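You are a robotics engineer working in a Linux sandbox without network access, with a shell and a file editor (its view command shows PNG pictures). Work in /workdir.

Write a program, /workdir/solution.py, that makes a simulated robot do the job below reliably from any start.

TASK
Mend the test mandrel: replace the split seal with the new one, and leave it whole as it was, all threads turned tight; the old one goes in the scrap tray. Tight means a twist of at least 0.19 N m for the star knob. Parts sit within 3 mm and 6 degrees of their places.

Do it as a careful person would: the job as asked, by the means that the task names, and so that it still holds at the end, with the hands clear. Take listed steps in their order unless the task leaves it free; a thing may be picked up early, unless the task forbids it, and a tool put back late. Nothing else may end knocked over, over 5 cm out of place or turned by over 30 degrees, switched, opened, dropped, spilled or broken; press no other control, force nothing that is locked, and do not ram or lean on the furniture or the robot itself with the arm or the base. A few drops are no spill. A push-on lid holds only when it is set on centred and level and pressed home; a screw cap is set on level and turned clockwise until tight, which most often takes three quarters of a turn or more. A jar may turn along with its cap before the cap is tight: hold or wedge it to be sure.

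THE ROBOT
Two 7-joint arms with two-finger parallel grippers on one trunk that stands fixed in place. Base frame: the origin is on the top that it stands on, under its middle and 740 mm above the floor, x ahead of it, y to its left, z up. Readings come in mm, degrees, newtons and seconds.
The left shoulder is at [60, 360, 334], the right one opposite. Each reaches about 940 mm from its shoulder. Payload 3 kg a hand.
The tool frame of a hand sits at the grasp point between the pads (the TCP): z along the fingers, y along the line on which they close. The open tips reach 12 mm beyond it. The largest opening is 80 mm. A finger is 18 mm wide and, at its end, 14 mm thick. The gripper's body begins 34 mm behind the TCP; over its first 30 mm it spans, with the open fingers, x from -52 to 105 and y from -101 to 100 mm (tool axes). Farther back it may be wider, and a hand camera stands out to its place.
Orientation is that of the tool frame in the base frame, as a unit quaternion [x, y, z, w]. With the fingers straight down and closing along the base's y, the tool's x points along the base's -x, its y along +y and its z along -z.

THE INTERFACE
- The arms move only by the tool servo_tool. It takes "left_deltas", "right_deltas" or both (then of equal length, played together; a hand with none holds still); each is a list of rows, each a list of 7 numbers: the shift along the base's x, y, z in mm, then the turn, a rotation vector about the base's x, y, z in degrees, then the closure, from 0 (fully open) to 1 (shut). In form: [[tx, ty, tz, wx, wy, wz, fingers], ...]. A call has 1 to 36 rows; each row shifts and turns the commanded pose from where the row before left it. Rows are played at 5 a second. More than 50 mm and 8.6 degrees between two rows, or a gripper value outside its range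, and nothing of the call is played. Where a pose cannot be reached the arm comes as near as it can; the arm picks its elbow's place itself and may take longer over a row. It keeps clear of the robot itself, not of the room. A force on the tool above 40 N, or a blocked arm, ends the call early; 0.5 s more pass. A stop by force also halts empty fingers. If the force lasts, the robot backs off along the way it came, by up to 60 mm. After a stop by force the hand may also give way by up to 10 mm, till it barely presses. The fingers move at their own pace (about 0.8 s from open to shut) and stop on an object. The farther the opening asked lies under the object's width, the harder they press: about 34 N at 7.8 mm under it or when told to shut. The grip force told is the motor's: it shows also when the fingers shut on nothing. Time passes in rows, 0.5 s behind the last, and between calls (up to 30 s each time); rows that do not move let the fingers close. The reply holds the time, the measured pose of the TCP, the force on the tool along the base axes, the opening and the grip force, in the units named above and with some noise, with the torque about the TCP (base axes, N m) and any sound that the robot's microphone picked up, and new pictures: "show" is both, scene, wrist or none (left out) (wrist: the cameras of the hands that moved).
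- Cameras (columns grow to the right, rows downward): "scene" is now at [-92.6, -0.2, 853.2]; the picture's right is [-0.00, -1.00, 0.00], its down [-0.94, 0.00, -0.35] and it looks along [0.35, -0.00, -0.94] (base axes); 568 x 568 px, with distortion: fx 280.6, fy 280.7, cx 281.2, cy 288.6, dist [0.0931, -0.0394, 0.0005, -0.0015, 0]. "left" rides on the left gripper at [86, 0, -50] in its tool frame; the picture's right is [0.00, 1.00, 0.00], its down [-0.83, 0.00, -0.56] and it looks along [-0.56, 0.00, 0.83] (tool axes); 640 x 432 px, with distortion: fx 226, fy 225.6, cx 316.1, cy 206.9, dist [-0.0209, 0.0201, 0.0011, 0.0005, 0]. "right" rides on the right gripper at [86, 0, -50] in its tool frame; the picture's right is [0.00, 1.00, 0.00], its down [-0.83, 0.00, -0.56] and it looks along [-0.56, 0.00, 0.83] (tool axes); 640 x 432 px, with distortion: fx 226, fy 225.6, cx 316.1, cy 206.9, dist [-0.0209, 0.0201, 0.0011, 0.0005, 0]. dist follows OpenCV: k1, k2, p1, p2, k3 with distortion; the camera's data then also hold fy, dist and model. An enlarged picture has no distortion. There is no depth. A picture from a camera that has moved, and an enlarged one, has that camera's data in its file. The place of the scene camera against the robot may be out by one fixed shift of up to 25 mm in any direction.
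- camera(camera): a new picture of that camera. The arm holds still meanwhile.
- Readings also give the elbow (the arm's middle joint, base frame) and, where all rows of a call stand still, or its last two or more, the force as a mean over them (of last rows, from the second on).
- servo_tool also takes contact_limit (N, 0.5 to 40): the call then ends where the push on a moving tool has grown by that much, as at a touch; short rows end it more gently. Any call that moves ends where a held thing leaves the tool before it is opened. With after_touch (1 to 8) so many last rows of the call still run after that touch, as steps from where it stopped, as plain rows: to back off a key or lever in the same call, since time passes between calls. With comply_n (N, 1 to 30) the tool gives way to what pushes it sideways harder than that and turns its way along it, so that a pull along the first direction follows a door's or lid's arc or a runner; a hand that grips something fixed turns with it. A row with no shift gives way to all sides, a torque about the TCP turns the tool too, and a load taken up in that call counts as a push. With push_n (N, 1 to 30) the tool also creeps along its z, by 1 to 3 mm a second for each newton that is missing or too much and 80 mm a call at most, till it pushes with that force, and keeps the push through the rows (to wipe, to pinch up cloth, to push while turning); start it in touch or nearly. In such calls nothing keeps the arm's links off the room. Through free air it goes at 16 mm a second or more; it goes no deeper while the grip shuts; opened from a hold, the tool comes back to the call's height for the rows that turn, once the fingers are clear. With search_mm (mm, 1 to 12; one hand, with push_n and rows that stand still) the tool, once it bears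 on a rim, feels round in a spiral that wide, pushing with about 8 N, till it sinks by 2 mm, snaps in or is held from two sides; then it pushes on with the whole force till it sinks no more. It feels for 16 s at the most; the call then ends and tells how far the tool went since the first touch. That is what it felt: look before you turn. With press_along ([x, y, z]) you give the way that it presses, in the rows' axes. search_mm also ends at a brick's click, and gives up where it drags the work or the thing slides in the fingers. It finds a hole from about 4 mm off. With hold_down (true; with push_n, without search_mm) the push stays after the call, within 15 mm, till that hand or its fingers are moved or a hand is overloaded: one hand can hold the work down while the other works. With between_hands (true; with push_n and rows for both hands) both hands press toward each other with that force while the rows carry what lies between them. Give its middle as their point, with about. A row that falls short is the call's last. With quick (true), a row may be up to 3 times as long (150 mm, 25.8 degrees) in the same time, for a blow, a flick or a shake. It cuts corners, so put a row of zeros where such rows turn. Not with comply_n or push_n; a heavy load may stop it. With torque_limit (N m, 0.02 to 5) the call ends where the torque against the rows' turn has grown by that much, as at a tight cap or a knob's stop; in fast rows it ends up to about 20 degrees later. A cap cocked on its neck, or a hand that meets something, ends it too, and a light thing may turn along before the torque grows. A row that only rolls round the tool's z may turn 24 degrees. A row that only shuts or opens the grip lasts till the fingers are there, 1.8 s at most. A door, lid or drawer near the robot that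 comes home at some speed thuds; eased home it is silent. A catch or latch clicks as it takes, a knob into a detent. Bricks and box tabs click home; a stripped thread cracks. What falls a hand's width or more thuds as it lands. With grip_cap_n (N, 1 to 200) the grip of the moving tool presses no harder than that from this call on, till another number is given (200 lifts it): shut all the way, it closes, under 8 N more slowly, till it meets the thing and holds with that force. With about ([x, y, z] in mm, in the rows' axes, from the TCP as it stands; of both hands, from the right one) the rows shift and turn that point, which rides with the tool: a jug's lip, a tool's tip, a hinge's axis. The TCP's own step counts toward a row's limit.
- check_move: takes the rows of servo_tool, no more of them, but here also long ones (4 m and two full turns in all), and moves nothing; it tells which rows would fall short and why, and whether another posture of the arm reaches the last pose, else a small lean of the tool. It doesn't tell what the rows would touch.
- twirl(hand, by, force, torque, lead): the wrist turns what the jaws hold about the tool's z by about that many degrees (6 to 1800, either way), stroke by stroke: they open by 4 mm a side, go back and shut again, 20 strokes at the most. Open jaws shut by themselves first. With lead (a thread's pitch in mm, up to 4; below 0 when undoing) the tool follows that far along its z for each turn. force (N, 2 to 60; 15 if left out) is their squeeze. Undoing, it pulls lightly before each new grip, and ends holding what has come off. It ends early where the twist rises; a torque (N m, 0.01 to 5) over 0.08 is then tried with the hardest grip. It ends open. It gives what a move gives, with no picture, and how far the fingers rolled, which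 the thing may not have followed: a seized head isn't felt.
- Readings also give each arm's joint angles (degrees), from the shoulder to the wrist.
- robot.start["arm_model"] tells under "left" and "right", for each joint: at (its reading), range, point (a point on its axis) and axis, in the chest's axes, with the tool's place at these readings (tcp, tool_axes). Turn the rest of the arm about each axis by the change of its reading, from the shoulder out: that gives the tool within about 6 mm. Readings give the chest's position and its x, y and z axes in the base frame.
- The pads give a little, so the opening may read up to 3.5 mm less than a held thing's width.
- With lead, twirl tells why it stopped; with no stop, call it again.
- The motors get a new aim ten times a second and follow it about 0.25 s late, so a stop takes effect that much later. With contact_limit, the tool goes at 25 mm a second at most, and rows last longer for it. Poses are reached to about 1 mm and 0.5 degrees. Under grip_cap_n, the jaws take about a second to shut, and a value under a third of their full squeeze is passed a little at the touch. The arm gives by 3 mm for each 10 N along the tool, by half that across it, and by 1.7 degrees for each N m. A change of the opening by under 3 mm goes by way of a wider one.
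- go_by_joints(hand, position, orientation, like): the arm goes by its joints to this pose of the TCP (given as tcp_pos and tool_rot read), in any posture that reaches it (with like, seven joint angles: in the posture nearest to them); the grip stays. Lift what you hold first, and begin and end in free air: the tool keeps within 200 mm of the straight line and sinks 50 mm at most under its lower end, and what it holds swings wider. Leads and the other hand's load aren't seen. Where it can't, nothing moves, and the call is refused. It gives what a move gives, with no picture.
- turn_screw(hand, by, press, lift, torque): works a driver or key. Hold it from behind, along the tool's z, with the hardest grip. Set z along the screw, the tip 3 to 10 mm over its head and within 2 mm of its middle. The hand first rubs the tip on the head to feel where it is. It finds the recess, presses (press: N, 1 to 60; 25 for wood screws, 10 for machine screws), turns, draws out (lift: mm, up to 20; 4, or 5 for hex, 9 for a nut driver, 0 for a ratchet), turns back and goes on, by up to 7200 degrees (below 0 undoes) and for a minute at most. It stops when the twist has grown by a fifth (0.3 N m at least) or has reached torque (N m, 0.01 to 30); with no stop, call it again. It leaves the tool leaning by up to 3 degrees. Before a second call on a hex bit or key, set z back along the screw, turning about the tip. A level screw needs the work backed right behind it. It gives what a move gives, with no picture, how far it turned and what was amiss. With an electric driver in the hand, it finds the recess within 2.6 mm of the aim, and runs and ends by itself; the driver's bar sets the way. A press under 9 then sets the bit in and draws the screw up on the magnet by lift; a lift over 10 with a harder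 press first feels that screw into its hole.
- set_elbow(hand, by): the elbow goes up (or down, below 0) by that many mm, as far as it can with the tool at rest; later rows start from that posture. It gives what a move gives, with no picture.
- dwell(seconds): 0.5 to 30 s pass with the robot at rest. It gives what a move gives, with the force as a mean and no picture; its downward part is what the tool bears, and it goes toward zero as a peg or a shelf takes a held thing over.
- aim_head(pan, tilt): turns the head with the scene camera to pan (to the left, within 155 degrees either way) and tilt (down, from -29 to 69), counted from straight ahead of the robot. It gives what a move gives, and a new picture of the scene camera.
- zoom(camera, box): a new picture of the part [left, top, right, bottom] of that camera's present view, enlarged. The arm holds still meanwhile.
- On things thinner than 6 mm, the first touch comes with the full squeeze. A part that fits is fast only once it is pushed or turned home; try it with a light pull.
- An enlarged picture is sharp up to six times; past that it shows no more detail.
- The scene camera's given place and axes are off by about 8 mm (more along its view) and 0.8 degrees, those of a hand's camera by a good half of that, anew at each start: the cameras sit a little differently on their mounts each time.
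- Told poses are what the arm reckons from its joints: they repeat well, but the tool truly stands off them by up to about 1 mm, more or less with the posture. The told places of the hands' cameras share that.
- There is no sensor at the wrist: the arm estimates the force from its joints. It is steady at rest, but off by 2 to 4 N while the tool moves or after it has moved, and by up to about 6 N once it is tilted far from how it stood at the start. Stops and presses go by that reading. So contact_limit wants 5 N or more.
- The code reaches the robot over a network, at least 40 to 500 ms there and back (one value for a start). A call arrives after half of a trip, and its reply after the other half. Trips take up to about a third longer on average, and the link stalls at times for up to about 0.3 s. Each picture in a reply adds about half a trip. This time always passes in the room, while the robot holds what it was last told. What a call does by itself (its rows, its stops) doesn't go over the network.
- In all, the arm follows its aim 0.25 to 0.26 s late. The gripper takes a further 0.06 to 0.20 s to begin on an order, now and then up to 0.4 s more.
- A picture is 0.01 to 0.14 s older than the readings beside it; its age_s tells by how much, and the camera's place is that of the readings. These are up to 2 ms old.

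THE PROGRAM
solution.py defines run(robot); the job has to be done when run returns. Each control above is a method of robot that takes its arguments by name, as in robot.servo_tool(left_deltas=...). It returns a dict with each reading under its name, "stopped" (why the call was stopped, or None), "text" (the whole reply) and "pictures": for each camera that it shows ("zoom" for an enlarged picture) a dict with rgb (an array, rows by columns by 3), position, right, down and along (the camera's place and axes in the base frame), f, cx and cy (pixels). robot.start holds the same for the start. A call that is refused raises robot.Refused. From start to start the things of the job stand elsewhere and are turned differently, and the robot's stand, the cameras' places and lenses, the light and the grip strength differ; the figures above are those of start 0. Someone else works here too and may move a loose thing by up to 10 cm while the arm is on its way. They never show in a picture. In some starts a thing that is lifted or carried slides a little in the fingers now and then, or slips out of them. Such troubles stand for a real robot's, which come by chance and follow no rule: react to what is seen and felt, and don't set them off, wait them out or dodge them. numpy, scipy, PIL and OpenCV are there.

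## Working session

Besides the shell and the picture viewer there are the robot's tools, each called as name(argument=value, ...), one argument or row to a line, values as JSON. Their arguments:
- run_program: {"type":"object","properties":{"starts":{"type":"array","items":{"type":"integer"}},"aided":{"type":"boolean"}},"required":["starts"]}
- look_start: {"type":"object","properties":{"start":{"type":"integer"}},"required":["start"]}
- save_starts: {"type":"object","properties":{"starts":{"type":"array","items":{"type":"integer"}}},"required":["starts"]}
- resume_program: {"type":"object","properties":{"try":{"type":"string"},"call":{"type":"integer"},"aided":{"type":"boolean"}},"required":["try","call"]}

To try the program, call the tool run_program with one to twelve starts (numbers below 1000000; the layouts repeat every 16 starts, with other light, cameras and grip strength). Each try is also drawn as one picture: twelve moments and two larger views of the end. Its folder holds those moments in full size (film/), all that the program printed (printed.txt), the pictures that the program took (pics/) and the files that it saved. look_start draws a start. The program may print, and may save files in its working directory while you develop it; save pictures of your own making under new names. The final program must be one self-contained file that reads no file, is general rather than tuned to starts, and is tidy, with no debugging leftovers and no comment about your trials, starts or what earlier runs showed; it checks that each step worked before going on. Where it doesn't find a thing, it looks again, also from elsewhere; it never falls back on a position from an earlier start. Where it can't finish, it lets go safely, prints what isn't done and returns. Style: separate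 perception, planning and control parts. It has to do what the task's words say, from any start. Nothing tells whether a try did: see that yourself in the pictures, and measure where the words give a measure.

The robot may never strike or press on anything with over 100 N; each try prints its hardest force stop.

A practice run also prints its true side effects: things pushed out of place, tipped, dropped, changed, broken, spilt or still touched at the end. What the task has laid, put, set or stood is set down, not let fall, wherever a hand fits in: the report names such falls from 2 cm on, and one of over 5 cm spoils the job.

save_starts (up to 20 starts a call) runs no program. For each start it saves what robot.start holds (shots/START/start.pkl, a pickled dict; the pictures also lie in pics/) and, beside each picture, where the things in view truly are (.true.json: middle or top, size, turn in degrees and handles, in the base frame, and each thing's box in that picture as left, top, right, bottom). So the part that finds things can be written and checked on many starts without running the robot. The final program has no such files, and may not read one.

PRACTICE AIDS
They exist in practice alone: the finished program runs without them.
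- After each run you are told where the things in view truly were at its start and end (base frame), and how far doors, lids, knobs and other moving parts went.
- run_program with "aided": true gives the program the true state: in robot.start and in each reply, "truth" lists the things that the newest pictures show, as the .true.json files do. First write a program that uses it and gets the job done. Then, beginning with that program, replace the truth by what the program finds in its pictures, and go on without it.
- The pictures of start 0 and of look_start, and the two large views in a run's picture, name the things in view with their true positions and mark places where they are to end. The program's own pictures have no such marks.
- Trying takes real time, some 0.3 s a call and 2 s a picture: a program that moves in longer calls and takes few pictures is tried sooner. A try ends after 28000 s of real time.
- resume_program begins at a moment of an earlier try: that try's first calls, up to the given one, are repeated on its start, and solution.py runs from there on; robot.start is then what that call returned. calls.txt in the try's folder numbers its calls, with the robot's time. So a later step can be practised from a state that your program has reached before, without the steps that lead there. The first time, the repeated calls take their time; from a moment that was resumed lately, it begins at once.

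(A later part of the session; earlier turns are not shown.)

View /workdir/pics/m.png

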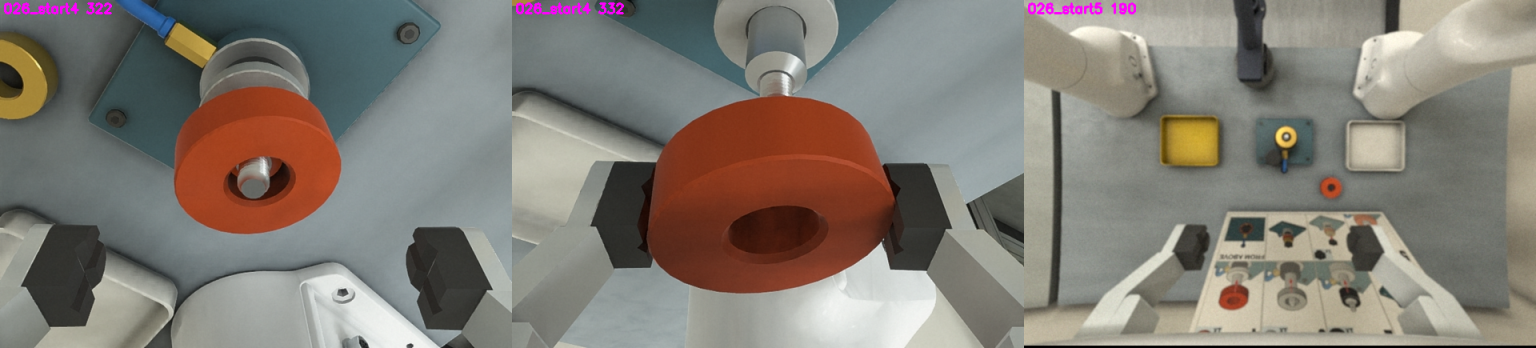

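```bash
cd /workdir && ls && wc -l src/* && cat src/0head* src/1perception*
```

```text
build.sh
dev
mont.py
pics
runs
shots
solution.py
src
src_v1
src_v2
start0
  237 src/0head.py
  530 src/1perception.py
  365 src/2planning.py
  198 src/3control.py
  477 src/4job.py
 1807 total
"""Replace the split seal of the port test mandrel.

The star knob and the pressure ring are taken off and laid aside, the split seal is laid in the
scrap tray, and the new seal, the ring and the knob go back on; the knob is then turned tight.

The file has four parts: perception (pictures to places), planning (places to hand poses and
routes), control (moves of the robot), and the job that ties them together.
Units are mm, degrees and newtons, in the base frame unless said otherwise.
"""
from contextlib import suppress
from dataclasses import dataclass, field
from itertools import chain, islice, product

import cv2
import numpy as np
from scipy.optimize import least_squares
from scipy.spatial.transform import Rotation

# ======================================================================================
# The things of the job and the robot's build
# ======================================================================================


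@dataclass(frozen=True)
class Part:
    name: str
    radius: float
    height: float
    grip_height: float  # of the TCP over the part's middle when it is held
    warmth: tuple       # range of log(R / B)
    greenness: tuple    # range of log(G * G / (R * B))
    seat: float         # height of its middle on the whole mandrel

    @property
    def opening(self):
        """How far the fingers are opened to go round it."""
        return 2 * self.radius + 7


KNOB = Part("star knob", 23.0, 26.0, 4.0, (-0.10, 0.32), (-0.10, 0.16), 109.0)
RING = Part("pressure ring", 23.0, 14.0, 6.7, (0.27, 3.0), (0.05, 3.0), 88.0)
OLD_SEAL = Part("split seal", 27.0, 16.0, 5.7, (0.23, 0.95), (-0.17, 0.11), 73.0)
NEW_SEAL = Part("new seal", 27.0, 16.0, 5.7, (0.75, 3.0), (-3.0, -0.10), 73.0)

KNOB_LOBES = 6
KNOB_RADII = (22.8, 20.8, 19.3)                # from the tip of a lobe to the hollow beside it
KNOB_UPPER_EDGE, KNOB_UNDERSIDE = 11.2, -0.5   # heights over the knob's middle
KNOB_HUB_RADIUS = 11.8
THREAD_PITCH = 1.5
POST_RADIUS, STUD_TOP = 10.0, 109.0
TIGHT = 0.19                                   # N m
PLATE = np.array([120.0, 150.0, 15.0])
BOLTS = np.array([[x, y, 17.5] for x in (-46.6, 46.6) for y in (-61.5, 61.5)])
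BOLT_RADIUS = 5.0
TRAY = np.array([130.0, 150.0, 22.0])
TRAY_WALL, TRAY_FLOOR, TRAY_CORNER = 3.0, 4.0, 12.0
LEAFLET = np.array([193.0, 420.0, 265.0])
LEAFLET_LEAN = 0.555  # how far its face falls back for each mm of height

SIDE = {"left": 1.0, "right": -1.0}
SHOULDER = {hand: np.array([60.0, 360.0 * side, 334.0]) for hand, side in SIDE.items()}
FINGERS_DOWN = Rotation.from_quat([0.0, 1.0, 0.0, 0.0])
FULL_OPENING = 80.0
GRIPPER_COLOUR = np.array([1.03, 1.0, 0.92])
UP = np.array([0.0, 0.0, 1.0])
# The fixed body of the robot: boxes as (low corner, high corner), rods as (end, end, radius).
BODY_BOXES = [((-95, 265, 0), (90, 455, 100)), ((-95, -455, 0), (90, -265, 100)),
              ((-100, -27, 90), (85, 27, 122))]
BODY_RODS = [((60, 360, 0), (60, 360, 70), 75), ((60, -360, 0), (60, -360, 70), 75),
             ((60, 360, 0), (60, 360, 334), 62), ((60, -360, 0), (60, -360, 334), 62),
             ((0, 0, 0), (0, 0, 50), 55), ((10, 0, 120), (-130, 0, 800), 22)]


class Trouble(Exception):
    """A step did not work; it may be tried again."""


class NoWay(Trouble):
    """The hand cannot get to where it is wanted."""


@dataclass
class Frame:
    """A position and an orientation."""
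    at: np.ndarray
    turn: Rotation

    def out(self, points):
        return np.asarray(points, float) @ self.turn.as_matrix().T + self.at

    def into(self, points):
        return (np.asarray(points, float) - self.at) @ self.turn.as_matrix()

    def __mul__(self, inner):
        return Frame(self.out(inner.at), self.turn * inner.turn)

    def seen_from(self, other):
        return Frame(other.into(self.at), other.turn.inv() * self.turn)

    @property
    def axis(self):
        return self.turn.apply(UP)

    @property
    def tilt(self):
        return float(np.degrees(np.arccos(np.clip(self.axis[2], -1, 1))))

    @property
    def heading(self):
        return bearing(self.turn.apply([1.0, 0.0, 0.0]))


def spin(vector):
    return Rotation.from_rotvec(np.array(vector, float), degrees=True)


def flat_frame(x, y, z=0.0, heading=0.0):
    return Frame(np.array([x, y, z], float), spin(UP * heading))


def bearing(vector):
    return float(np.degrees(np.arctan2(vector[1], vector[0])))


def wrap(angle, period=360.0):
    return (angle + period / 2) % period - period / 2


def norm(vectors):
    return np.linalg.norm(vectors, axis=-1)


def unit(vectors):
    return vectors / np.maximum(norm(vectors), 1e-9)[..., None]


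def corners(low, high):
    return np.array(list(product(*zip(low, high))), float)


def finger_boxes(opening):
    """The two tips, then the two stems, in the tool frame."""
    half = opening / 2
    return [((-9, half, -12), (9, half + 14, 12)), ((-9, -half - 14, -12), (9, -half, 12)),
            ((-11, half + 4, -40), (11, half + 28, -12)),
            ((-11, -half - 28, -40), (11, -half - 4, -12))]


def circle(radius, z, count=48):
    angle = np.linspace(0, 2 * np.pi, count, endpoint=False)
    return np.column_stack([radius * np.cos(angle), radius * np.sin(angle), np.zeros(count) + z])


def knob_radius(points):
    """How far the knob reaches out in the direction of each point."""
    angle = np.degrees(np.arctan2(points[:, 1], points[:, 0]))
    return np.interp(abs(wrap(angle, 360 / KNOB_LOBES)), np.linspace(0, 180 / KNOB_LOBES, 3), KNOB_RADII)


def rims(part):
    """The edge loops of a part in its own frame, each with the way (up or down) its flat side faces."""
    half = part.height / 2
    if part is not KNOB:
        bevel = 0.3
        return [(circle(part.radius - bevel, way * (half - bevel), 96), way) for way in (1, -1)]
    radius = knob_radius(circle(1, 0, 96))
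    return [(circle(radius, KNOB_UPPER_EDGE, 96), 1), (circle(radius, KNOB_UNDERSIDE, 96), -1),
            (circle(KNOB_HUB_RADIUS, -half), -1)]


def rim_points(part):
    return np.vstack([loop for loop, _ in rims(part)])


@dataclass
class Bench:
    """What is known about the things on the table."""
    mandrel: Frame = None
    scrap_tray: Frame = None
    seal_tray: Frame = None
    leaflet: Frame = None                      # at the middle of its front foot edge
    parts: dict = field(default_factory=dict)  # Part -> Frame, for those that are not held

    def trays(self):
        return [tray for tray in (self.scrap_tray, self.seal_tray) if tray is not None]

    def floor(self, point):
        """The height of what lies under a point."""
        if covers(self.mandrel, PLATE, point):
            return PLATE[2]
        return TRAY_FLOOR if any(covers(tray, TRAY, point) for tray in self.trays()) else 0.0

    def floors_near(self, point):
        return sorted({self.floor(point + offset) for offset in circle(14, 0, 8)})

    def on_post(self, point):
        return norm(point[:2] - self.mandrel.at[:2]) < 20 and point[2] > 60

    def stack(self):
        """The parts on the mandrel's post, from the bottom up."""
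        return sorted((part for part, frame in self.parts.items() if self.on_post(frame.at)),
                      key=lambda part: part.seat)

    def stack_height(self):
        tops = [self.parts[part].at[2] + part.height / 2 for part in self.stack()]
        return max(tops, default=NEW_SEAL.seat - NEW_SEAL.height / 2)

    def column_height(self):
        return max(STUD_TOP, self.stack_height())


@dataclass
class Load:
    """A part in the fingers, with its pose in the tool frame."""
    part: Part
    frame: Frame

    @property
    def level_pitch(self):
        """The pitch of the hand at which it is most nearly level, either way up."""
        return wrap(bearing((-self.frame.axis[2], self.frame.axis[0])), 180)

    @property
    def askew(self):
        """Whether it leans toward one of the fingers, so that no pitch makes it level."""
        return abs(self.frame.axis[1]) > 0.2

    @property
    def upturned(self):
        """Whether it is the knob, held with its hub toward the palm."""
        return self.part is KNOB and self.frame.axis[2] > 0


def covers(frame, size, point, inset=0.0):
    return bool(np.all(abs(frame.into(point)[:2]) < size[:2] / 2 - inset))


# ======================================================================================
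# Perception
# ======================================================================================


def colour_cast(picture):
    """The tint of a hand's camera, judged by the gripper's body at the foot of its picture."""
    rgb = np.asarray(picture["rgb"], float)
    body = np.median(rgb[-14:-4, rgb.shape[1] // 3:-rgb.shape[1] // 3], axis=(0, 1)) + 8
    return body / body[1] / GRIPPER_COLOUR


class View:
    """One picture, free of distortion and tint, with the pose of its camera."""

    def __init__(self, picture, mount, cast):
        self.focal = np.array([picture["f"], picture.get("fy", picture["f"])], float)
        self.centre = np.array([picture["cx"], picture["cy"]], float)
        rgb = np.ascontiguousarray(picture["rgb"], np.uint8)
        self.clear = np.ones(rgb.shape[:2], np.uint8)
        if picture.get("dist") is not None:
            lens = np.array([[self.focal[0], 0, self.centre[0]],
                             [0, self.focal[1], self.centre[1]], [0, 0, 1]])
            rgb, self.clear = (cv2.undistort(layer, lens, np.array(picture["dist"], float))
                               for layer in (rgb, self.clear))
        self.glare = np.clip((rgb[..., :2].min(-1) - 236.0) / 10, 0, 1)
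        self.rgb = cv2.GaussianBlur((rgb / cast).astype(np.float32), (0, 0), 0.7)
        red, self.light, blue = cv2.split(np.log(self.rgb + 8))
        self.redness, self.warmth, self.greenness = red - self.light, red - blue, 2 * self.light - red - blue
        axes = np.array([picture["right"], picture["down"], picture["along"]], float).T
        self.told = Frame(np.array(picture["position"], float), Rotation.from_matrix(axes))
        self.remount(mount)

    def remount(self, mount):
        """Correct the told camera pose by a shift and a turn in the camera's own axes."""
        self.camera = self.told * Frame(np.array(mount[:3]), spin(mount[3:]))

    def project(self, points):
        local = self.camera.into(points)
        return local[..., :2] / np.maximum(local[..., 2:], 5.0) * self.focal + self.centre

    def on_level(self, pixels, z):
        flat = (np.asarray(pixels, float) - self.centre) / self.focal
        rays = self.camera.turn.apply(np.concatenate([flat, np.ones_like(flat[..., :1])], -1))
        return self.camera.at + rays * (z - self.camera.at[2]) / np.minimum(rays[..., 2:], -1e-3)

    def scale(self, point):
        """Pixels for each mm at a point."""
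        return self.focal[0] / max(self.camera.into(point)[2], 20.0)

    def hide(self, points):
        """Leave out whatever lies behind the convex body with these corners."""
        if np.any(self.camera.into(points)[:, 2] > 5):
            hull = cv2.convexHull(np.round(self.project(points)).astype(np.int32))
            cv2.fillConvexPoly(self.clear, hull, 0)

    def hide_hand(self, tool, opening):
        for low, high in finger_boxes(opening):
            self.hide(tool.out(corners(np.array(low) - 1.0, np.array(high) + 1.0)))
        self.hide(tool.out(corners((-30, -104, -70), (30, 104, -33))))

    def hide_robot(self):
        for low, high in BODY_BOXES:
            self.hide(corners(low, high))
        for start, end, radius in BODY_RODS:
            ceiling = self.camera.at[2] - 60
            share = np.clip((ceiling - start[2]) / (end[2] - start[2]), 0, 1)
            top = np.array(start) + share * (np.array(end) - start)
            self.hide(np.vstack([circle(radius, 0) + start, circle(radius, 0) + top]))

    def shows(self, pixels):
        return sample(self.clear, pixels, cv2.INTER_NEAREST) > 0

    def likeness(self, part):
        """From 0 to 1 for each pixel: how well its colour suits a part."""
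        def within(layer, limits):
            return np.clip(np.minimum(layer - limits[0], limits[1] - layer) / 0.08 + 0.5, 0, 1)
        suits = within(self.warmth, part.warmth) * within(self.greenness, part.greenness)
        if part is KNOB:
            usual = np.percentile(self.light[::4, ::4], 70)
            suits = suits * np.clip((usual - 0.22 - self.light) / 0.2, 0, 1)
        return (np.maximum(suits, self.glare) if part is RING else suits).astype(np.float32)

    def mark(self, part):
        """A layer in which a part stands out from what it lies on by about 1."""
        return -self.light / 0.6 if part is KNOB else self.likeness(part)


def sample(layer, pixels, how=cv2.INTER_LINEAR):
    """The values of a picture at pixels (an array of any shape, by 2); 0 outside of it."""
    flat = np.clip(pixels.reshape(-1, 2), -9, 9999).astype(np.float32)
    table = np.zeros((-(-len(flat) // 1024) * 1024, 2), np.float32)
    table[:len(flat)] = flat
    values = cv2.remap(layer, table.reshape(-1, 1024, 2), None, how)
    return values.reshape(len(table), -1)[:len(flat)].reshape(pixels.shape[:-1] + layer.shape[2:])


# ---- Plate, trays and leaflet: the pose at which an outline has the best contrast ----

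def rectangle_probes(size):
    """Pairs of points just inside and just outside of the top edge of a block."""
    def probes(gap):
        along = np.linspace(-0.8, 0.8, 7)
        edge = np.array([p for t in along for p in ((1, t), (-1, t), (t, 1), (t, -1))])
        outward = np.column_stack([np.trunc(edge), np.zeros(len(edge))])
        points = np.column_stack([edge * size[:2] / 2, np.full(len(edge), size[2])])
        return points - gap * outward, points + gap * outward
    return probes


def tray_rim_probes(gap):
    """Points on the bright top of a tray's wall, paired with points to either side of it."""
    beside = rectangle_probes(TRAY - [TRAY_WALL, TRAY_WALL, 0])
    return np.vstack(beside(0.0)), np.vstack(beside(gap + 2.0))


def leaflet_probes(gap):
    half = LEAFLET[1] / 2
    edge = [(y, 0, 0, -1) for y in np.linspace(-half + 12, half - 12, 16)]
    edge += [(side * half, z, side, 0) for side in (-1, 1) for z in np.linspace(15, 200, 8)]
    y, z, out_y, out_z = np.array(edge).T
    inside = np.column_stack([(z - gap * out_z) * LEAFLET_LEAN, y - gap * out_y, z - gap * out_z])
    return inside, np.column_stack([z * LEAFLET_LEAN + gap * out_z, y + gap * out_y, z])


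def outline_contrast(views, layers, pairs, xs, ys, headings):
    """The best of a grid of poses, as (contrast, x, y, heading)."""
    places = np.array([(x, y, 0.0) for x in xs for y in ys])
    best = (-np.inf, 0.0, 0.0, 0.0)
    for heading in headings:
        total, count = 0.0, 0.2 * len(views) * len(pairs[0])
< truncated lines 388-480 >
...""
    view: View
    points: np.ndarray
    normals: np.ndarray
    pixels: np.ndarray
    weights: np.ndarray
    colour: np.ndarray  # how well what lies just inside of each edge suits the part
    scale: float

    def misses(self, frame):
        offsets = self.view.project(frame.out(self.points)) - self.pixels
        return (offsets * self.normals).sum(1) / self.scale

    def residuals(self, frame, spread):
        misses = self.misses(frame) / max(spread, 0.4 / self.scale)
        return self.weights * np.sign(misses) * np.sqrt(np.log1p(misses ** 2))

    def hits(self, frame):
        return (abs(self.misses(frame)) < max(0.6, 0.9 / self.scale)) & (self.weights > 0.3)


def within_knob(points, sight):
    """Which points of a lower edge of the knob are seen against, or hidden by, the rest of it."""
    def at_level(z):
        return (points + sight * ((z - points[:, 2]) / sight[:, 2])[:, None])[:, :2]
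    if points[0, 2] > KNOB_UNDERSIDE - 1:
        return norm(at_level(-KNOB.height / 2)) < KNOB_HUB_RADIUS
    return np.any([norm(at_level(z)) < knob_radius(at_level(z)) for z in (KNOB_UNDERSIDE, KNOB_UPPER_EDGE)], 0)


def outline(view, part, frame):
    """The points of a part that lie on its outline in a view, and the outline's normals there."""
    eye = frame.into(view.camera.at)
    points, tangents, outward = [], [], []
    for loop, way in rims(part):
        tangent = np.roll(loop, -1, 0) - loop
        middle = loop + tangent / 2
        wall = unit(np.cross(tangent, UP))
        sight = eye - middle
        keep = (way * sight[:, 2] > 0) != ((wall * sight).sum(1) > 0)
        if part is KNOB and way < 0:
            keep &= ~within_knob(middle, sight)
        points.append(middle[keep])
        tangents.append(unit(tangent[keep]))
        outward.append((wall + way * UP)[keep])
    points = np.vstack(points)
    pixels = view.project(frame.out(points))
    along, away = (view.project(frame.out(points + 0.2 * np.vstack(step))) - pixels
                   for step in (tangents, outward))
    normals = unit(along[:, ::-1] * [1, -1])
    normals *= np.sign((normals * away).sum(1))[:, None]
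    shown = view.shows(pixels)
    return points[shown], normals[shown]


def match_edges(view, likeness, part, frame, reach):
    """Look up to `reach` mm across the expected outline for where the part's colour ends."""
    points, normals = outline(view, part, frame)
    scale = view.scale(frame.at)
    pixels = view.project(frame.out(points))
    if len(points) < 8:
        return Edges(view, points, normals, pixels, *np.zeros((2, len(points))), scale)
    span = max(2.5, reach * scale)
    offsets = np.arange(-span, span + 0.25, 0.5)
    line = pixels[:, None] + offsets[:, None] * normals[:, None]
    across = normals[:, None]
    aside = across[..., ::-1] * [1, -1]
    step = norm(sum(sample(view.rgb, line + k * aside + across) - sample(view.rgb, line + k * aside - across)
                    for k in (-1.2, 0, 1.2)) / 3)
    depth = np.clip(1.2 * scale, 2.0, 5.0)
    inside, outside = sample(likeness, line - depth * across), sample(likeness, line + depth * across)
    merit = step * (0.2 + inside) * (1 - 0.75 * outside) * view.shows(line + depth * across)
    merit *= view.shows(line - across) * (1 - 0.4 * (offsets / span) ** 2)
    peak = (step >= np.roll(step, 1, 1)) & (step >= np.roll(step, -1, 1))
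    peak[:, [0, -1]] = False
    merit *= peak
    rows, best = np.arange(len(points)), np.clip(merit.argmax(1), 1, len(offsets) - 2)
    before, top, after = (step[rows, best + k] for k in (-1, 0, 1))
    shift = offsets[best] + 0.25 * np.clip((after - before) / np.maximum(2 * top - before - after, 1e-3), -1, 1)
    return Edges(view, points, normals, pixels + shift[:, None] * normals,
                 np.clip(merit[rows, best] / 10, 0, 1), inside[rows, best], scale)


def fit_part(views, part, guess, prior, reaches=(6.0, 3.0, 1.5, 1.0)):
    """The pose of a part near a guess, and the share of its outline that the pictures confirm."""
    colours = [view.likeness(part) for view in views]
    frame = guess
    for reach in reaches:
        edges = [match_edges(view, colour, part, frame, reach) for view, colour in zip(views, colours)]

        def moved(change, base=frame):
            return Frame(base.at + change[:3], spin(change[3:]) * base.turn)

        def residuals(change):
            trial = moved(change)
            return np.concatenate([e.residuals(trial, reach / 4) for e in edges] + [prior(trial), change / 10])

        frame = moved(least_squares(residuals, np.zeros(6), max_nfev=12).x)
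    hits = np.concatenate([e.hits(frame) for e in edges])
    coloured = np.concatenate([e.colour for e in edges]) @ hits
    return frame, float(min(hits.sum(), 2 * coloured)) / max(len(hits), 56)


def lobe_turns(part):
    return [spin(UP * angle) for angle in ((0, 20, -20) if part is KNOB else (0,))]


def fit_level(views, part, at, upside_down=False, z_spread=0.3):
    """Fit a part that lies level, with its middle near a point."""
    def prior(frame):
        return np.append(frame.axis[:2] * 600, (frame.at[2] - at[2]) * 3 / z_spread)
    side = spin([180 * upside_down, 0, 0])
    return best_fit(fit_part(views, part, Frame(np.array(at, float), turn * side), prior)
                    for turn in lobe_turns(part))


def slid_to_level(view, point, z):
    """The point at a height that a view shows in the same place as a given one."""
    return view.on_level(view.project(point), z)


def fit_resting(views, part, near, floors):
    """Fit a part that lies flat, either way up, on a floor at one of some heights."""
    places = [slid_to_level(views[0], near, floor + part.height / 2) for floor in floors]
    upright = best_fit(fit_level(views, part, at) for at in places)
    if part is not KNOB:
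        return upright
    return best_fit([upright] + [fit_level(views, part, at, upside_down=True) for at in places])


def fit_lying(views, part, near, floors):
    """Fit a part that lies or leans in any attitude; the flat ones are tried first."""
    level = fit_resting(views, part, near, floors)
    if level[1] > 0.85:
        return level
    body = rim_points(part)

    def prior(frame):
        lowest = frame.out(body)[:, 2].min()
        return [(lowest - np.clip(lowest, floors[0], floors[-1])) * 3]

    guesses = []
    for tilt, heading in product((25, 55, 88, 150) if part is KNOB else (25, 55, 88), range(0, 360, 45)):
        turn = spin(UP * heading) * spin([tilt, 0, 0])
        at = slid_to_level(views[0], near, floors[0] - turn.apply(body)[:, 2].min())
        guesses.append(fit_part(views, part, Frame(at, turn), prior, (10.0, 4.0)))
    guesses.sort(key=lambda fit: -fit[1])
    tilted = best_fit(fit_part(views, part, Frame(guess.at, guess.turn * turn), prior)
                      for guess, _ in guesses[:5] for turn in lobe_turns(part))
    return tilted if tilted[1] > level[1] + 0.1 else level


def fit_on_post(views, part, mandrel):
    """Fit a part that is on the post: on its seat, or else hung up anywhere above it."""
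    seat = mandrel.at + UP * part.seat
    seated = fit_level(views, part, seat, z_spread=2.0)
    if seated[1] > 0.8:
        return seated

    def prior(frame):
        return np.append((frame.at - seat)[:2] * 0.5, frame.axis[:2] * 10)

    higher = best_fit(fit_part(views, part, Frame(seat + UP * rise, turn), prior, (8.0, 5.0, 2.5, 1.2, 1.0))
                      for rise in range(5, int(STUD_TOP + 15 - part.seat), 7) for turn in lobe_turns(part))
    return higher if higher[1] > seated[1] + 0.1 else seated


def fit_held(view, part, tool, expected):
    """The pose in the tool frame of a held part, which may have slid, and how well the picture confirms it."""
    def prior(frame):
        held = frame.seen_from(tool)
        return np.append((held.at - expected.at) * [0.1, 1.0, 0.1], held.axis[1] * 100)

    fits = []
    for swivel, sag in product((0, 20, -20), (0, 8, 15)):
        guess = tool * Frame(expected.at + UP * sag, spin([0, swivel, 0]) * expected.turn)
        fits += [fit_part([view], part, Frame(guess.at, guess.turn * turn), prior, (8.0, 5.0, 2.5, 1.2, 1.0))
                 for turn in lobe_turns(part)]
        frame, support = best_fit(fits)
        if support > 0.88:
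            break
    return frame.seen_from(tool), support


def spot_part(view, part):
    """Places on the table where a patch of a part's colour and size stands out, with their scores."""
    step = 3.0
    xs, ys = np.meshgrid(np.arange(-150, 670, step), np.arange(-750, 750, step))
    grid = np.dstack([xs, ys, np.full(xs.shape, 0.6 * part.height)])
    pixels = view.project(grid)
    shown = (view.shows(pixels) & (view.camera.into(grid)[..., 2] > 20)).astype(np.float32)
    mark, likeness = (sample(layer, pixels) * shown for layer in (view.mark(part), view.likeness(part)))
    across, along = np.meshgrid(*[np.arange(-15, 16) * step / part.radius] * 2)
    radius, sector = np.hypot(across, along), np.arctan2(across, along) // (np.pi / 4) % 4

    def mean_over(layer, region):
        total, share = (cv2.filter2D(values, -1, region / region.sum()) for values in (layer, shown))
        return np.where(share > 0.45, total / np.maximum(share, 0.45), np.nan)

    body, border = abs(radius - 0.67) < 0.28, abs(radius - 1.42) < 0.23
    beside = np.fmax.reduce([mean_over(mark, border & (sector == k)) for k in range(4)])
    score = np.nan_to_num((mean_over(mark, body) - beside) * mean_over(likeness, body))
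    spots = []
    while len(spots) < 4 and score.max() > 0.25:
        spots.append((grid[np.unravel_index(score.argmax(), score.shape)], score.max()))
        score[norm(grid - spots[-1][0]) < 1.6 * part.radius] = 0
    return spots


def find_part(views, part, bench):
    """The pose of a loose part, where it was last or else lying flat elsewhere; None if it is not seen."""
    last = bench.parts.get(part)
    trials = [(fit_resting, *spot) for view in views for spot in spot_part(view, part)]
    trials.sort(key=lambda trial: -trial[2])
    if last and share_shown(views, last.out(rim_points(part))) > 0.6:
        trials.insert(0, (fit_resting if abs(last.axis[2]) > 0.99 else fit_lying, last.at, 0.7))
    for fit, place, score in trials:
        frame, support = fit(views, part, place, bench.floors_near(place))
        if support + 0.2 * min(score, 1) > 0.9:
            return frame
    return None


def update_bench(bench, views, parts):
    """Bring the bench up to date with wide pictures. Returns the names of the things that are seen."""
    found = {"leaflet": find_leaflet(views, bench.leaflet)}
    bench.leaflet = found["leaflet"] or bench.leaflet
    for view in views if bench.leaflet else []:
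        view.hide(leaflet_corners(bench.leaflet))
    found["mandrel"] = bench.mandrel = bench.mandrel or find_plate(views)
    for view in views if bench.mandrel else []:
        view.hide(bench.mandrel.out(np.vstack([circle(28, 30), circle(26, bench.column_height())])))
    found["scrap tray"] = find_tray(views, True, bench.scrap_tray)
    found["seal tray"] = find_tray(views, False, bench.seal_tray)
    bench.scrap_tray = found["scrap tray"] or bench.scrap_tray
    bench.seal_tray = found["seal tray"] or bench.seal_tray
    for part in parts:
        found[part.name] = find_part(views, part, bench)
        if found[part.name]:
            bench.parts[part] = found[part.name]
    return {name for name, frame in found.items() if frame}


# ---- The mandrel's axis and the true seat of a hand camera, found together ----

def find_bolt(view, expected, reach):
    """The pixel of a bolt's head near where it is expected, or None."""
    step = 0.5
    grid = np.arange(-reach - 8, reach + 8 + step / 2, step)
    pixels = view.project(np.stack([*np.meshgrid(grid, grid), np.zeros((len(grid),) * 2)], -1) + expected)
    paint = cv2.GaussianBlur(sample(view.light - 3 * np.minimum(view.redness, 0.1), pixels), (0, 0), 1)
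    disc = np.hypot(*np.meshgrid(*[np.arange(-8, 8 + step / 2, step)] * 2))
    score = cv2.matchTemplate(paint, np.clip(disc - BOLT_RADIUS, -0.5, 0.5).astype(np.float32),
                              cv2.TM_CCOEFF_NORMED)
    row, column = np.unravel_index(score.argmax(), score.shape)
    if score.max() < 0.8 or not (0 < row < len(score) - 1 and 0 < column < len(score) - 1):
        return None
    fine = [(a - c) / (2 * (a - 2 * b + c)) for a, b, c in
            (score[row, column - 1:column + 2], score[row - 1:row + 2, column])]
    pixel = view.project(expected + np.append((np.array([column, row]) + fine) * step - reach, 0))
    return pixel if view.shows(pixel[None])[0] else None


def sight_axis(view, mandrel):
    """The foot of the mandrel's axis as it appears from the arm's present posture."""
    found = [(bolt, find_bolt(view, bolt, 4)) for bolt in mandrel.out(BOLTS)]
    shifts = [view.on_level(pixel, bolt[2]) - bolt for bolt, pixel in found if pixel is not None]
    return mandrel.at + sum(shifts) / (len(shifts) + 0.5)


def calibrate(views, mandrel, doubt, top_part):
    """Fit the camera's mount and the mandrel's pose to the plate's bolts and the topmost part.

    `doubt` is how far off the given mandrel may be. Returns the mount and the mandrel.
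    """
    def unpack(values):
        for view in views:
            view.remount(values[:6])
        plate = flat_frame(*(mandrel.at[:2] + values[6:8]), 0.0, mandrel.heading + values[8])
        return plate, flat_frame(*(plate.at[:2] + values[9:11]), seat + values[11], values[12])

    def residuals(values, bolts, edges):
        plate, top = unpack(values)
        misses = np.ravel([(view.project(plate.out(bolt)) - pixel) / view.scale(plate.at) / 0.4
                           for view, bolt, pixel in bolts])
        return np.concatenate([np.sign(misses) * np.sqrt(2 * np.log1p(misses ** 2)), values / spreads]
                              + [0.25 * e.residuals(top, 0.4) for e in edges])

    seat = top_part.seat if top_part else 0.0
    play = 0.1 if top_part is KNOB else 0.4
    spreads = np.array([3, 3, 8, 0.3, 0.3, 0.3, doubt, doubt, doubt / 3, play, play, 0.4, 1e3])
    values = np.zeros(len(spreads))
    for bolt_reach, edge_reach in ((18, None), (5, None), (3, 2.5), (3, 1.0)):
        plate, top = unpack(values)
        bolts = [(view, bolt, find_bolt(view, plate.out(bolt), bolt_reach)) for view in views for bolt in BOLTS]
        bolts = [found for found in bolts if found[2] is not None]
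        if len(bolts) < len(views) + 2:
            raise Trouble("the bolts of the mandrel's plate are not seen")
        edges = []
        if edge_reach and top_part:
            top, _ = fit_level(views[-1:], top_part, top.at, z_spread=3.0)
            values[12] = top.heading
            edges = [match_edges(view, view.likeness(top_part), top_part, top, edge_reach) for view in views]
        values = least_squares(residuals, values, args=(bolts, edges), max_nfev=40).x
    return values[:6], unpack(values)[0]
```

```bash
cd /workdir && cat src/2planning*
```

```text
# ======================================================================================
# Planning
# A pose of a hand is [x, y, z, yaw, pitch]: fingers down, turned by yaw (which is not
# wrapped, so that it tells how far the wrist is wound up), then leaned about the line on
# which the fingers close. A pitch above 0 lifts the hand's camera.
# ======================================================================================

WRIST_RANGE = (-200.0, 110.0)
WRIST_LENGTH, WRIST_OFFSET = 207.0, 88.0
FOLDED_REACH, FULL_REACH = 218.0, 700.0  # from the shoulder to the wrist
CAMERA_DOWN = 34.0                       # the pitch at which the camera looks straight down
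PITCHES = (0, -10, 10, -18, 20, 32, 42)
HOVER = 42.0
STROKE, STROKE_OPENING = 24.0, 25.0      # how far a finger slides a part, and the opening meanwhile
TRAY_DOUBT = 3.0                         # by how much the seen place of a tray may be off
SURVEY_ROUNDS = 3
HIGH = 400.0                             # a height of the TCP that clears all things on the table


def tool_frame(pose):
    return Frame(np.array(pose[:3], float), spin(UP * pose[3]) * FINGERS_DOWN * spin([0, pose[4], 0]))


def shifted(pose, shift):
    return np.asarray(pose, float) + np.append(shift, [0, 0])


def at_height(pose, z):
    return shifted(pose, UP * (z - pose[2]))


def steps_along(start, waypoints, step, turn):
    """The poses on straight lines through waypoints, at most so many mm and degrees apart."""
    poses = [np.asarray(start, float)]
    for waypoint in waypoints:
        change = np.asarray(waypoint, float) - poses[-1]
        count = int(max(1, np.ceil(norm(change[:3]) / step), np.ceil(norm(change[3:]) / turn)))
        poses.extend(np.linspace(poses[-1], waypoint, count + 1)[1:])
    return poses[1:]


def wrist_angle(hand, pose):
    """About what the arm's last joint reads at a pose."""
    return SIDE[hand] * (pose[3] - bearing(pose[:3] - SHOULDER[hand]))


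def yaw_for_wrist(hand, point, angle):
    return bearing(point[:3] - SHOULDER[hand]) + SIDE[hand] * angle


def wrist_centre(hand, pose):
    tool = tool_frame(pose)
    flange = tool.at - WRIST_LENGTH * tool.axis
    inward = SHOULDER[hand] - flange
    return flange + WRIST_OFFSET * unit(inward - (inward @ tool.axis) * tool.axis)


def within_reach(hand, pose):
    """A quick guess; the robot's own check has the last word."""
    return (FOLDED_REACH < norm(wrist_centre(hand, pose) - SHOULDER[hand]) < FULL_REACH
            and WRIST_RANGE[0] <= wrist_angle(hand, pose) <= WRIST_RANGE[1])


def reaches_upright(hand, point):
    return within_reach(hand, np.append(point, [yaw_for_wrist(hand, point, 0), 0]))


# ---- Clearance between the hand and the things round it ----

def box_surface(low, high, spacing):
    grid = np.array(list(product(*(np.linspace(a, b, int(np.ceil((b - a) / spacing)) + 1)
                                   for a, b in zip(low, high)))))
    return grid[np.any((grid == low) | (grid == high), axis=1)]


HAND_BODY = np.vstack([box_surface((-34, -103, -105), (34, 103, -34), 24),
                       box_surface((-52, -30, -105), (106, 30, -34), 24)]
                      + [circle(55, z, 12) for z in (-135, -170, -205, -240, -275)])


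def box_distance(points, low, high):
    over = np.maximum(np.subtract(low, points), points - high)
    return norm(np.maximum(over, 0)) + np.minimum(over.max(-1), 0)


def rod_distance(points, start, end, radius):
    axis = np.subtract(end, start)
    along = (points - start) @ unit(axis)
    radial = norm(points - start - along[..., None] * unit(axis))
    return box_distance(np.stack([radial, along], -1), (-radius, 0), (radius, norm(axis)))


def tray_distance(points):
    """From the walls of a tray, for points in its frame."""
    core = TRAY[:2] / 2 - TRAY_CORNER
    outside = box_distance(points[..., :2], -core, core) - TRAY_CORNER
    return box_distance(np.stack([outside, points[..., 2]], -1), (-TRAY_WALL, 0), (0, TRAY[2]))


def leaflet_distance(points):
    face = points @ unit(np.array([-1, 0, LEAFLET_LEAN]))
    return np.maximum(face, box_distance(points, LEAFLET * [0, -0.5, 0], LEAFLET * [1, 0.5, 1]))


def things_distance(bench, points, wanted=None, column=True):
    """From all that is on the table, but for a wanted part and, if so told, the mandrel's column."""
    local = bench.mandrel.into(points)
    distances = [box_distance(local, PLATE * [-0.5, -0.5, 0], PLATE * [0.5, 0.5, 1]),
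                 box_distance(points - bench.mandrel.at, (0, -9, 0), (92, 9, 34))]  # the hose
    if column:
        distances += [rod_distance(local, (0, 0, 0), UP * bench.stack_height(), NEW_SEAL.radius),
                      rod_distance(local, (0, 0, 0), UP * STUD_TOP, POST_RADIUS + 6)]
    if bench.leaflet:
        distances.append(leaflet_distance(bench.leaflet.into(points)))
    distances += [tray_distance(tray.into(points)) - TRAY_DOUBT for tray in bench.trays()]
    distances += [rod_distance(frame.into(points), -UP * part.height / 2, UP * part.height / 2, part.radius)
                  for part, frame in bench.parts.items() if part is not wanted and not bench.on_post(frame.at)]
    return np.min(distances)


def robot_distance(points):
    return np.min([box_distance(points, *box) for box in BODY_BOXES]
                  + [rod_distance(points, *rod) for rod in BODY_RODS])


def finger_points(opening):
    """Points on the fingers; round their very ends they lie closer together than a tray's wall is thick."""
    boxes = finger_boxes(opening)
    ends = [np.insert(box_surface(low[:2], high[:2], 1.5), 2, low[2], axis=1) for low, high in boxes[:2]]
    return np.vstack([box_surface(low, high, 8) for low, high in boxes] + ends)


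def hover_over(bench, goal):
    """The pose over a goal from which the hand looks at it and goes straight down."""
    if bench.on_post(goal):
        return at_height(goal, max(goal[2] + 32, STUD_TOP + 30))
    return shifted(goal, UP * HOVER)


def ease(bench, hand, pose, fingers, wanted):
    """How much room the hand has at a pose, up to what is ample; None if it has too little."""
    if not within_reach(hand, pose):
        return None
    tool = tool_frame(pose)
    body, column = tool.out(HAND_BODY), not bench.on_post(pose)
    room = min(things_distance(bench, body, wanted, column) - 3, body[:, 2].min() * 2 - 6,
               things_distance(bench, tool.out(fingers), wanted, column) * 3 + 1.5)
    own_room = robot_distance(body)
    return min(room, 25) + min(own_room, 35) / 3 if room > 0 and own_room > -15 else None


def best_poses(bench, hand, options, part, opening, yaw_now):
    """Rank (pose, cost) options by room and cost; of very like ones only the best is kept."""
    fingers = finger_points(opening)
    scored = [(ease(bench, hand, pose, fingers, part), cost, pose) for pose, cost in options]
    ranked = sorted(((room - cost - abs(pose[3] - yaw_now) / 20, pose) for room, cost, pose in scored
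                     if room is not None), key=lambda entry: -entry[0])
    kept = []
    for _, pose in ranked:
        if all(abs(pose[3] - other[3]) > 14 or abs(pose[4] - other[4]) > 4 for other in kept):
            kept.append(pose)
    return kept


# ---- Where to grip and where to put ----

def yaws_round(hand, point, spacing):
    return [yaw_for_wrist(hand, point, angle) for angle in np.arange(WRIST_RANGE[0] + 5, WRIST_RANGE[1], spacing)]


def tip_depth(pitch):
    """How far the lowest edge of a finger is under the TCP."""
    return 12 * np.cos(np.radians(pitch)) + 9 * abs(np.sin(np.radians(pitch)))


def grip_pose(bench, part, yaw, pitch, lift):
    frame = bench.parts[part]
    if abs(frame.axis[2]) > 0.97 and (frame.axis[2] > 0 or part is not KNOB):
        point = frame.at + UP * part.grip_height
    else:
        point = frame.out(UP * (KNOB_UPPER_EDGE / 2 if part is KNOB else 0)) + UP * lift
    return np.array([*point[:2], max(point[2], bench.floor(point) + tip_depth(pitch) + 1.5), yaw, pitch])


def gripped(part, frame, tool):
    """How a part will lie in a hand once the fingers have shut on it."""
    held = frame.seen_from(tool)
    across = held.out(rim_points(part))[:, 1]
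    return Load(part, Frame(held.at - [0, (across.min() + across.max()) / 2, 0], held.turn))


def grip_poses(bench, hand, part, yaw_now):
    """Poses from which a part can be gripped, best first; a leaning part may have to be taken askew."""
    frame = bench.parts[part]
    choices = yaws_round(hand, frame.at, 5), PITCHES, [0]
    if bench.on_post(frame.at):
        choices = [post_yaw(bench, hand)], [0], [0]
    if abs(frame.axis[2]) < 0.99:
        choices = bearing(frame.axis) + np.arange(-540, 541, 18), PITCHES, [0, 4, 8]
    options = []
    for yaw, pitch, lift in product(*choices):
        pose = grip_pose(bench, part, yaw, pitch, lift)
        load = gripped(part, frame, tool_frame(pose))
        options.append((pose, abs(load.level_pitch) / 2 + 40 * load.upturned + 100 * load.askew + lift))
    return best_poses(bench, hand, options, part, part.opening, yaw_now)


def dips_into_hole(frame, pose):
    return abs(tool_frame(pose).into(frame.at)[1]) < STROKE_OPENING / 2 + 14


def stroke(frame, pose):
    """The shift that a finger at a pose gives a part: it draws it by its hole, or else pushes it."""
    tool = tool_frame(pose)
    toward_part = tool.turn.apply([0.0, np.sign(tool.into(frame.at)[1]), 0.0])
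    return STROKE * (-toward_part if dips_into_hole(frame, pose) else toward_part)


def stroke_poses(bench, hand, part, yaw_now):
    """Poses from which one finger slides a hemmed-in part to where it can be gripped, best first.

    The finger stands behind the part or, leaned, dips its edge into the part's hole.
    """
    frame, options = bench.parts[part], []
    girth, grip = circle(part.radius, 0) + frame.at, frame.at + UP * part.grip_height
    gripping, stroking = finger_points(part.opening), finger_points(STROKE_OPENING)
    touches = [(pitch, -part.radius - STROKE_OPENING / 2 - 17, bench.floor(frame.at) + 3) for pitch in PITCHES]
    if part is not KNOB and abs(frame.axis[2]) > 0.99:
        touches += [(pitch, STROKE_OPENING / 2 + 7, frame.at[2] + part.height / 2 - 2.5 - abs(pitch) / 10)
                    for pitch in PITCHES if abs(pitch) > 15]
    for way in circle(1, 0, 24):
        gaps = [things_distance(bench, girth + way * length, part) for length in np.linspace(0, STROKE, 4)]
        grips = min(gaps[1:]) > min(gaps[0], 0) and sum(
            ease(bench, hand, np.append(grip + way * STROKE, [yaw, pitch]), gripping, part) is not None
            for yaw in yaws_round(hand, grip, 15) for pitch in (0, 20))
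        for (pitch, ahead, z), turn in product(touches, range(-450, 451, 180)) if grips else ():
            attitude = [bearing(way) + turn, pitch]
            wedge = tool_frame([0, 0, 0, *attitude]).out([-pitch / 5, 0, 12])  # the middle of what dips
            pose = at_height(np.append(frame.at + way * ahead - wedge, attitude), z + tip_depth(pitch))
            if ease(bench, hand, shifted(pose, way * STROKE), stroking, part) is not None:
                options.append((pose, -grips - abs(pitch) / 2 * (ahead > 0)))
    return best_poses(bench, hand, options, part, STROKE_OPENING, yaw_now)


def post_yaw(bench, hand):
    """The yaw for all work on the post: it leaves the wrist room to turn both ways."""
    return yaw_for_wrist(hand, bench.mandrel.at, -50)


def taking_pose(hand, giver, offered):
    """The pose that grips a held-up knob from above, with the fingers between those of the giver."""
    point = offered.at + UP * KNOB.grip_height
    easy = yaw_for_wrist(hand, point, -45)
    return np.append(point, [easy + wrap(giver.heading + 90 - easy, 180), 0])


def carrying_pose(load, point, yaw, pitch):
    """The pose that brings the middle of a load to a point."""
    return np.append(point - tool_frame([0, 0, 0, yaw, pitch]).out(load.frame.at), [yaw, pitch])


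def laying_pose(bench, load, spot, yaw, pitch):
    """The pose at which a load touches what lies under a spot."""
    turn = tool_frame([0, 0, 0, yaw, pitch]).turn * load.frame.turn
    height = bench.floor(spot) - turn.apply(rim_points(load.part))[:, 2].min()
    return carrying_pose(load, np.append(spot[:2], height), yaw, pitch)


def leaves_square_grip(bench, hand, load, pose):
    """Whether a load that is left leaning at a pose can be gripped across its diameter."""
    yaws = bearing((tool_frame(pose) * load.frame).axis) + np.arange(-360, 361, 180)
    fingers = finger_points(load.part.opening)
    return any((ease(bench, hand, np.append(pose[:3], [yaw, 0]), fingers, load.part) or 0) > 22 for yaw in yaws)


def laying_poses(bench, hand, load, spot, yaw_now):
    """Poses that lay a load down on a spot, as level as may be; best first."""
    level = load.level_pitch
    pitches = [level] if PITCHES[3] - 2 < level < PITCHES[-2] + 2 else [p for p in PITCHES if p * level > 0]
    options = [(laying_pose(bench, load, spot, yaw, pitch), 3 * abs(pitch - level))
               for yaw in yaws_round(hand, spot, 10) for pitch in pitches]
    if load.askew:
        options = [option for option in options if leaves_square_grip(bench, hand, load, option[0])]
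    return best_poses(bench, hand, options, load.part, load.part.opening, yaw_now)


def is_free(bench, spot, part):
    """Whether a part can lie on a spot of the table with room for fingers round it and its neighbours."""
    point = np.append(spot[:2], 8.0)[None]
    return (bench.floor(spot) == 0 and things_distance(bench, point) > part.radius + 22
            and robot_distance(point) > 85
            and all(norm((frame.at - spot)[:2]) > 85 for frame in bench.parts.values()))


def free_spots(bench, hands, part):
    """Spots of the table that all these hands reach; first those near the mandrel and off the leaflet."""
    def cost(spot):
        cramped = bench.leaflet and max(0, 110 - leaflet_distance(bench.leaflet.into(spot)))
        folded = sum(max(0, 400 - norm((spot - SHOULDER[hand])[:2])) for hand in hands)
        return norm(spot - bench.mandrel.at) + folded + 1.5 * (cramped or 0)

    spots = [np.array([x, y, 0.0]) for x in range(120, 400, 10) for y in range(-260, 261, 10)]
    offered = []
    for spot in sorted(spots, key=cost):
        if (all(norm((spot - shoulder)[:2]) > (325 if hand in hands else 200) for hand, shoulder in SHOULDER.items())
                and all(norm(spot - other) > 25 for other in offered) and is_free(bench, spot, part)):
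            offered.append(spot)
            yield spot


def tray_spots(tray):
    return [tray.out([x, y, 0.0]) for x, y in ((0, 0), (0, 20), (0, -20))]


# ---- Routes ----

def route_is_clear(bench, start, route, tips):
    """Whether the hand keeps its distance along a route; near the two ends it may be closer."""
    for pose in steps_along(start, route, 15, 10):
        tool = tool_frame(pose)
        margin = min(12, norm((pose - start)[:3]) / 4 - 4, norm((pose - route[-1])[:3]) / 4 + 2)
        if things_distance(bench, tool.out(np.vstack([HAND_BODY, tips]))) < margin:
            return False
    return True


def routes(bench, hand, start, end, opening, load):
    """Clear routes to a pose, short and low ones first; the last waypoint but one is over the end."""
    tips = np.vstack([finger_points(opening)] + ([load.frame.out(rim_points(load.part)[::4])] if load else []))
    middle = [205, -50 * SIDE[hand], 190]
    detours = [[], [np.append(middle, start[3:]), np.append(middle, end[3:])]]

    def drawn_back(pose, z):
        axis = tool_frame(pose).axis
        return shifted(pose, axis * max(z - pose[2], 0) / axis[2])

    for (leaving, arriving), detour in product(((145, 145), (100, 145), (145, 100), (175, 175), (320, 320)), detours):
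        route = [drawn_back(start, leaving), *detour, drawn_back(end, arriving), end]
        if route_is_clear(bench, start, route, tips):
            yield route


def survey_poses(hand, round_number):
    """Poses from which the hand's camera looks down on the table; each round looks from elsewhere."""
    places = (((300, -60, HIGH), (300, 170, HIGH)), ((360, 230, HIGH), (370, -230, HIGH)),
              ((230, 60, HIGH - 40), (380, 40, HIGH + 40)))[round_number]
    return [np.array([x, -SIDE[hand] * y, z, 0, CAMERA_DOWN]) for x, y, z in places]


def second_look_poses(hand, pose):
    """Poses from which the camera sees what is under the hand from another side."""
    poses = [at_height(pose, max(pose[2], 150)) + [0, 0, 0, turn, 0] for turn in (70, -70, 0)]
    return [pose for pose in poses if within_reach(hand, pose)]


def mandrel_view_poses(bench, hand):
    """Poses from which a hand's camera sees the mandrel from several sides."""
    over = bench.mandrel.at + UP * 165
    if reaches_upright(hand, over):
        return [np.append(over, [post_yaw(bench, hand) + SIDE[hand] * turn, 0]) for turn in (90, -90, 0)]
    outward = unit((over - SHOULDER[hand]) * [1, 1, 0])
    return [np.append(over + 60 * outward + 50 * UP, [yaw_for_wrist(hand, over, turn), CAMERA_DOWN])
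            for turn in (25, -25)]
```

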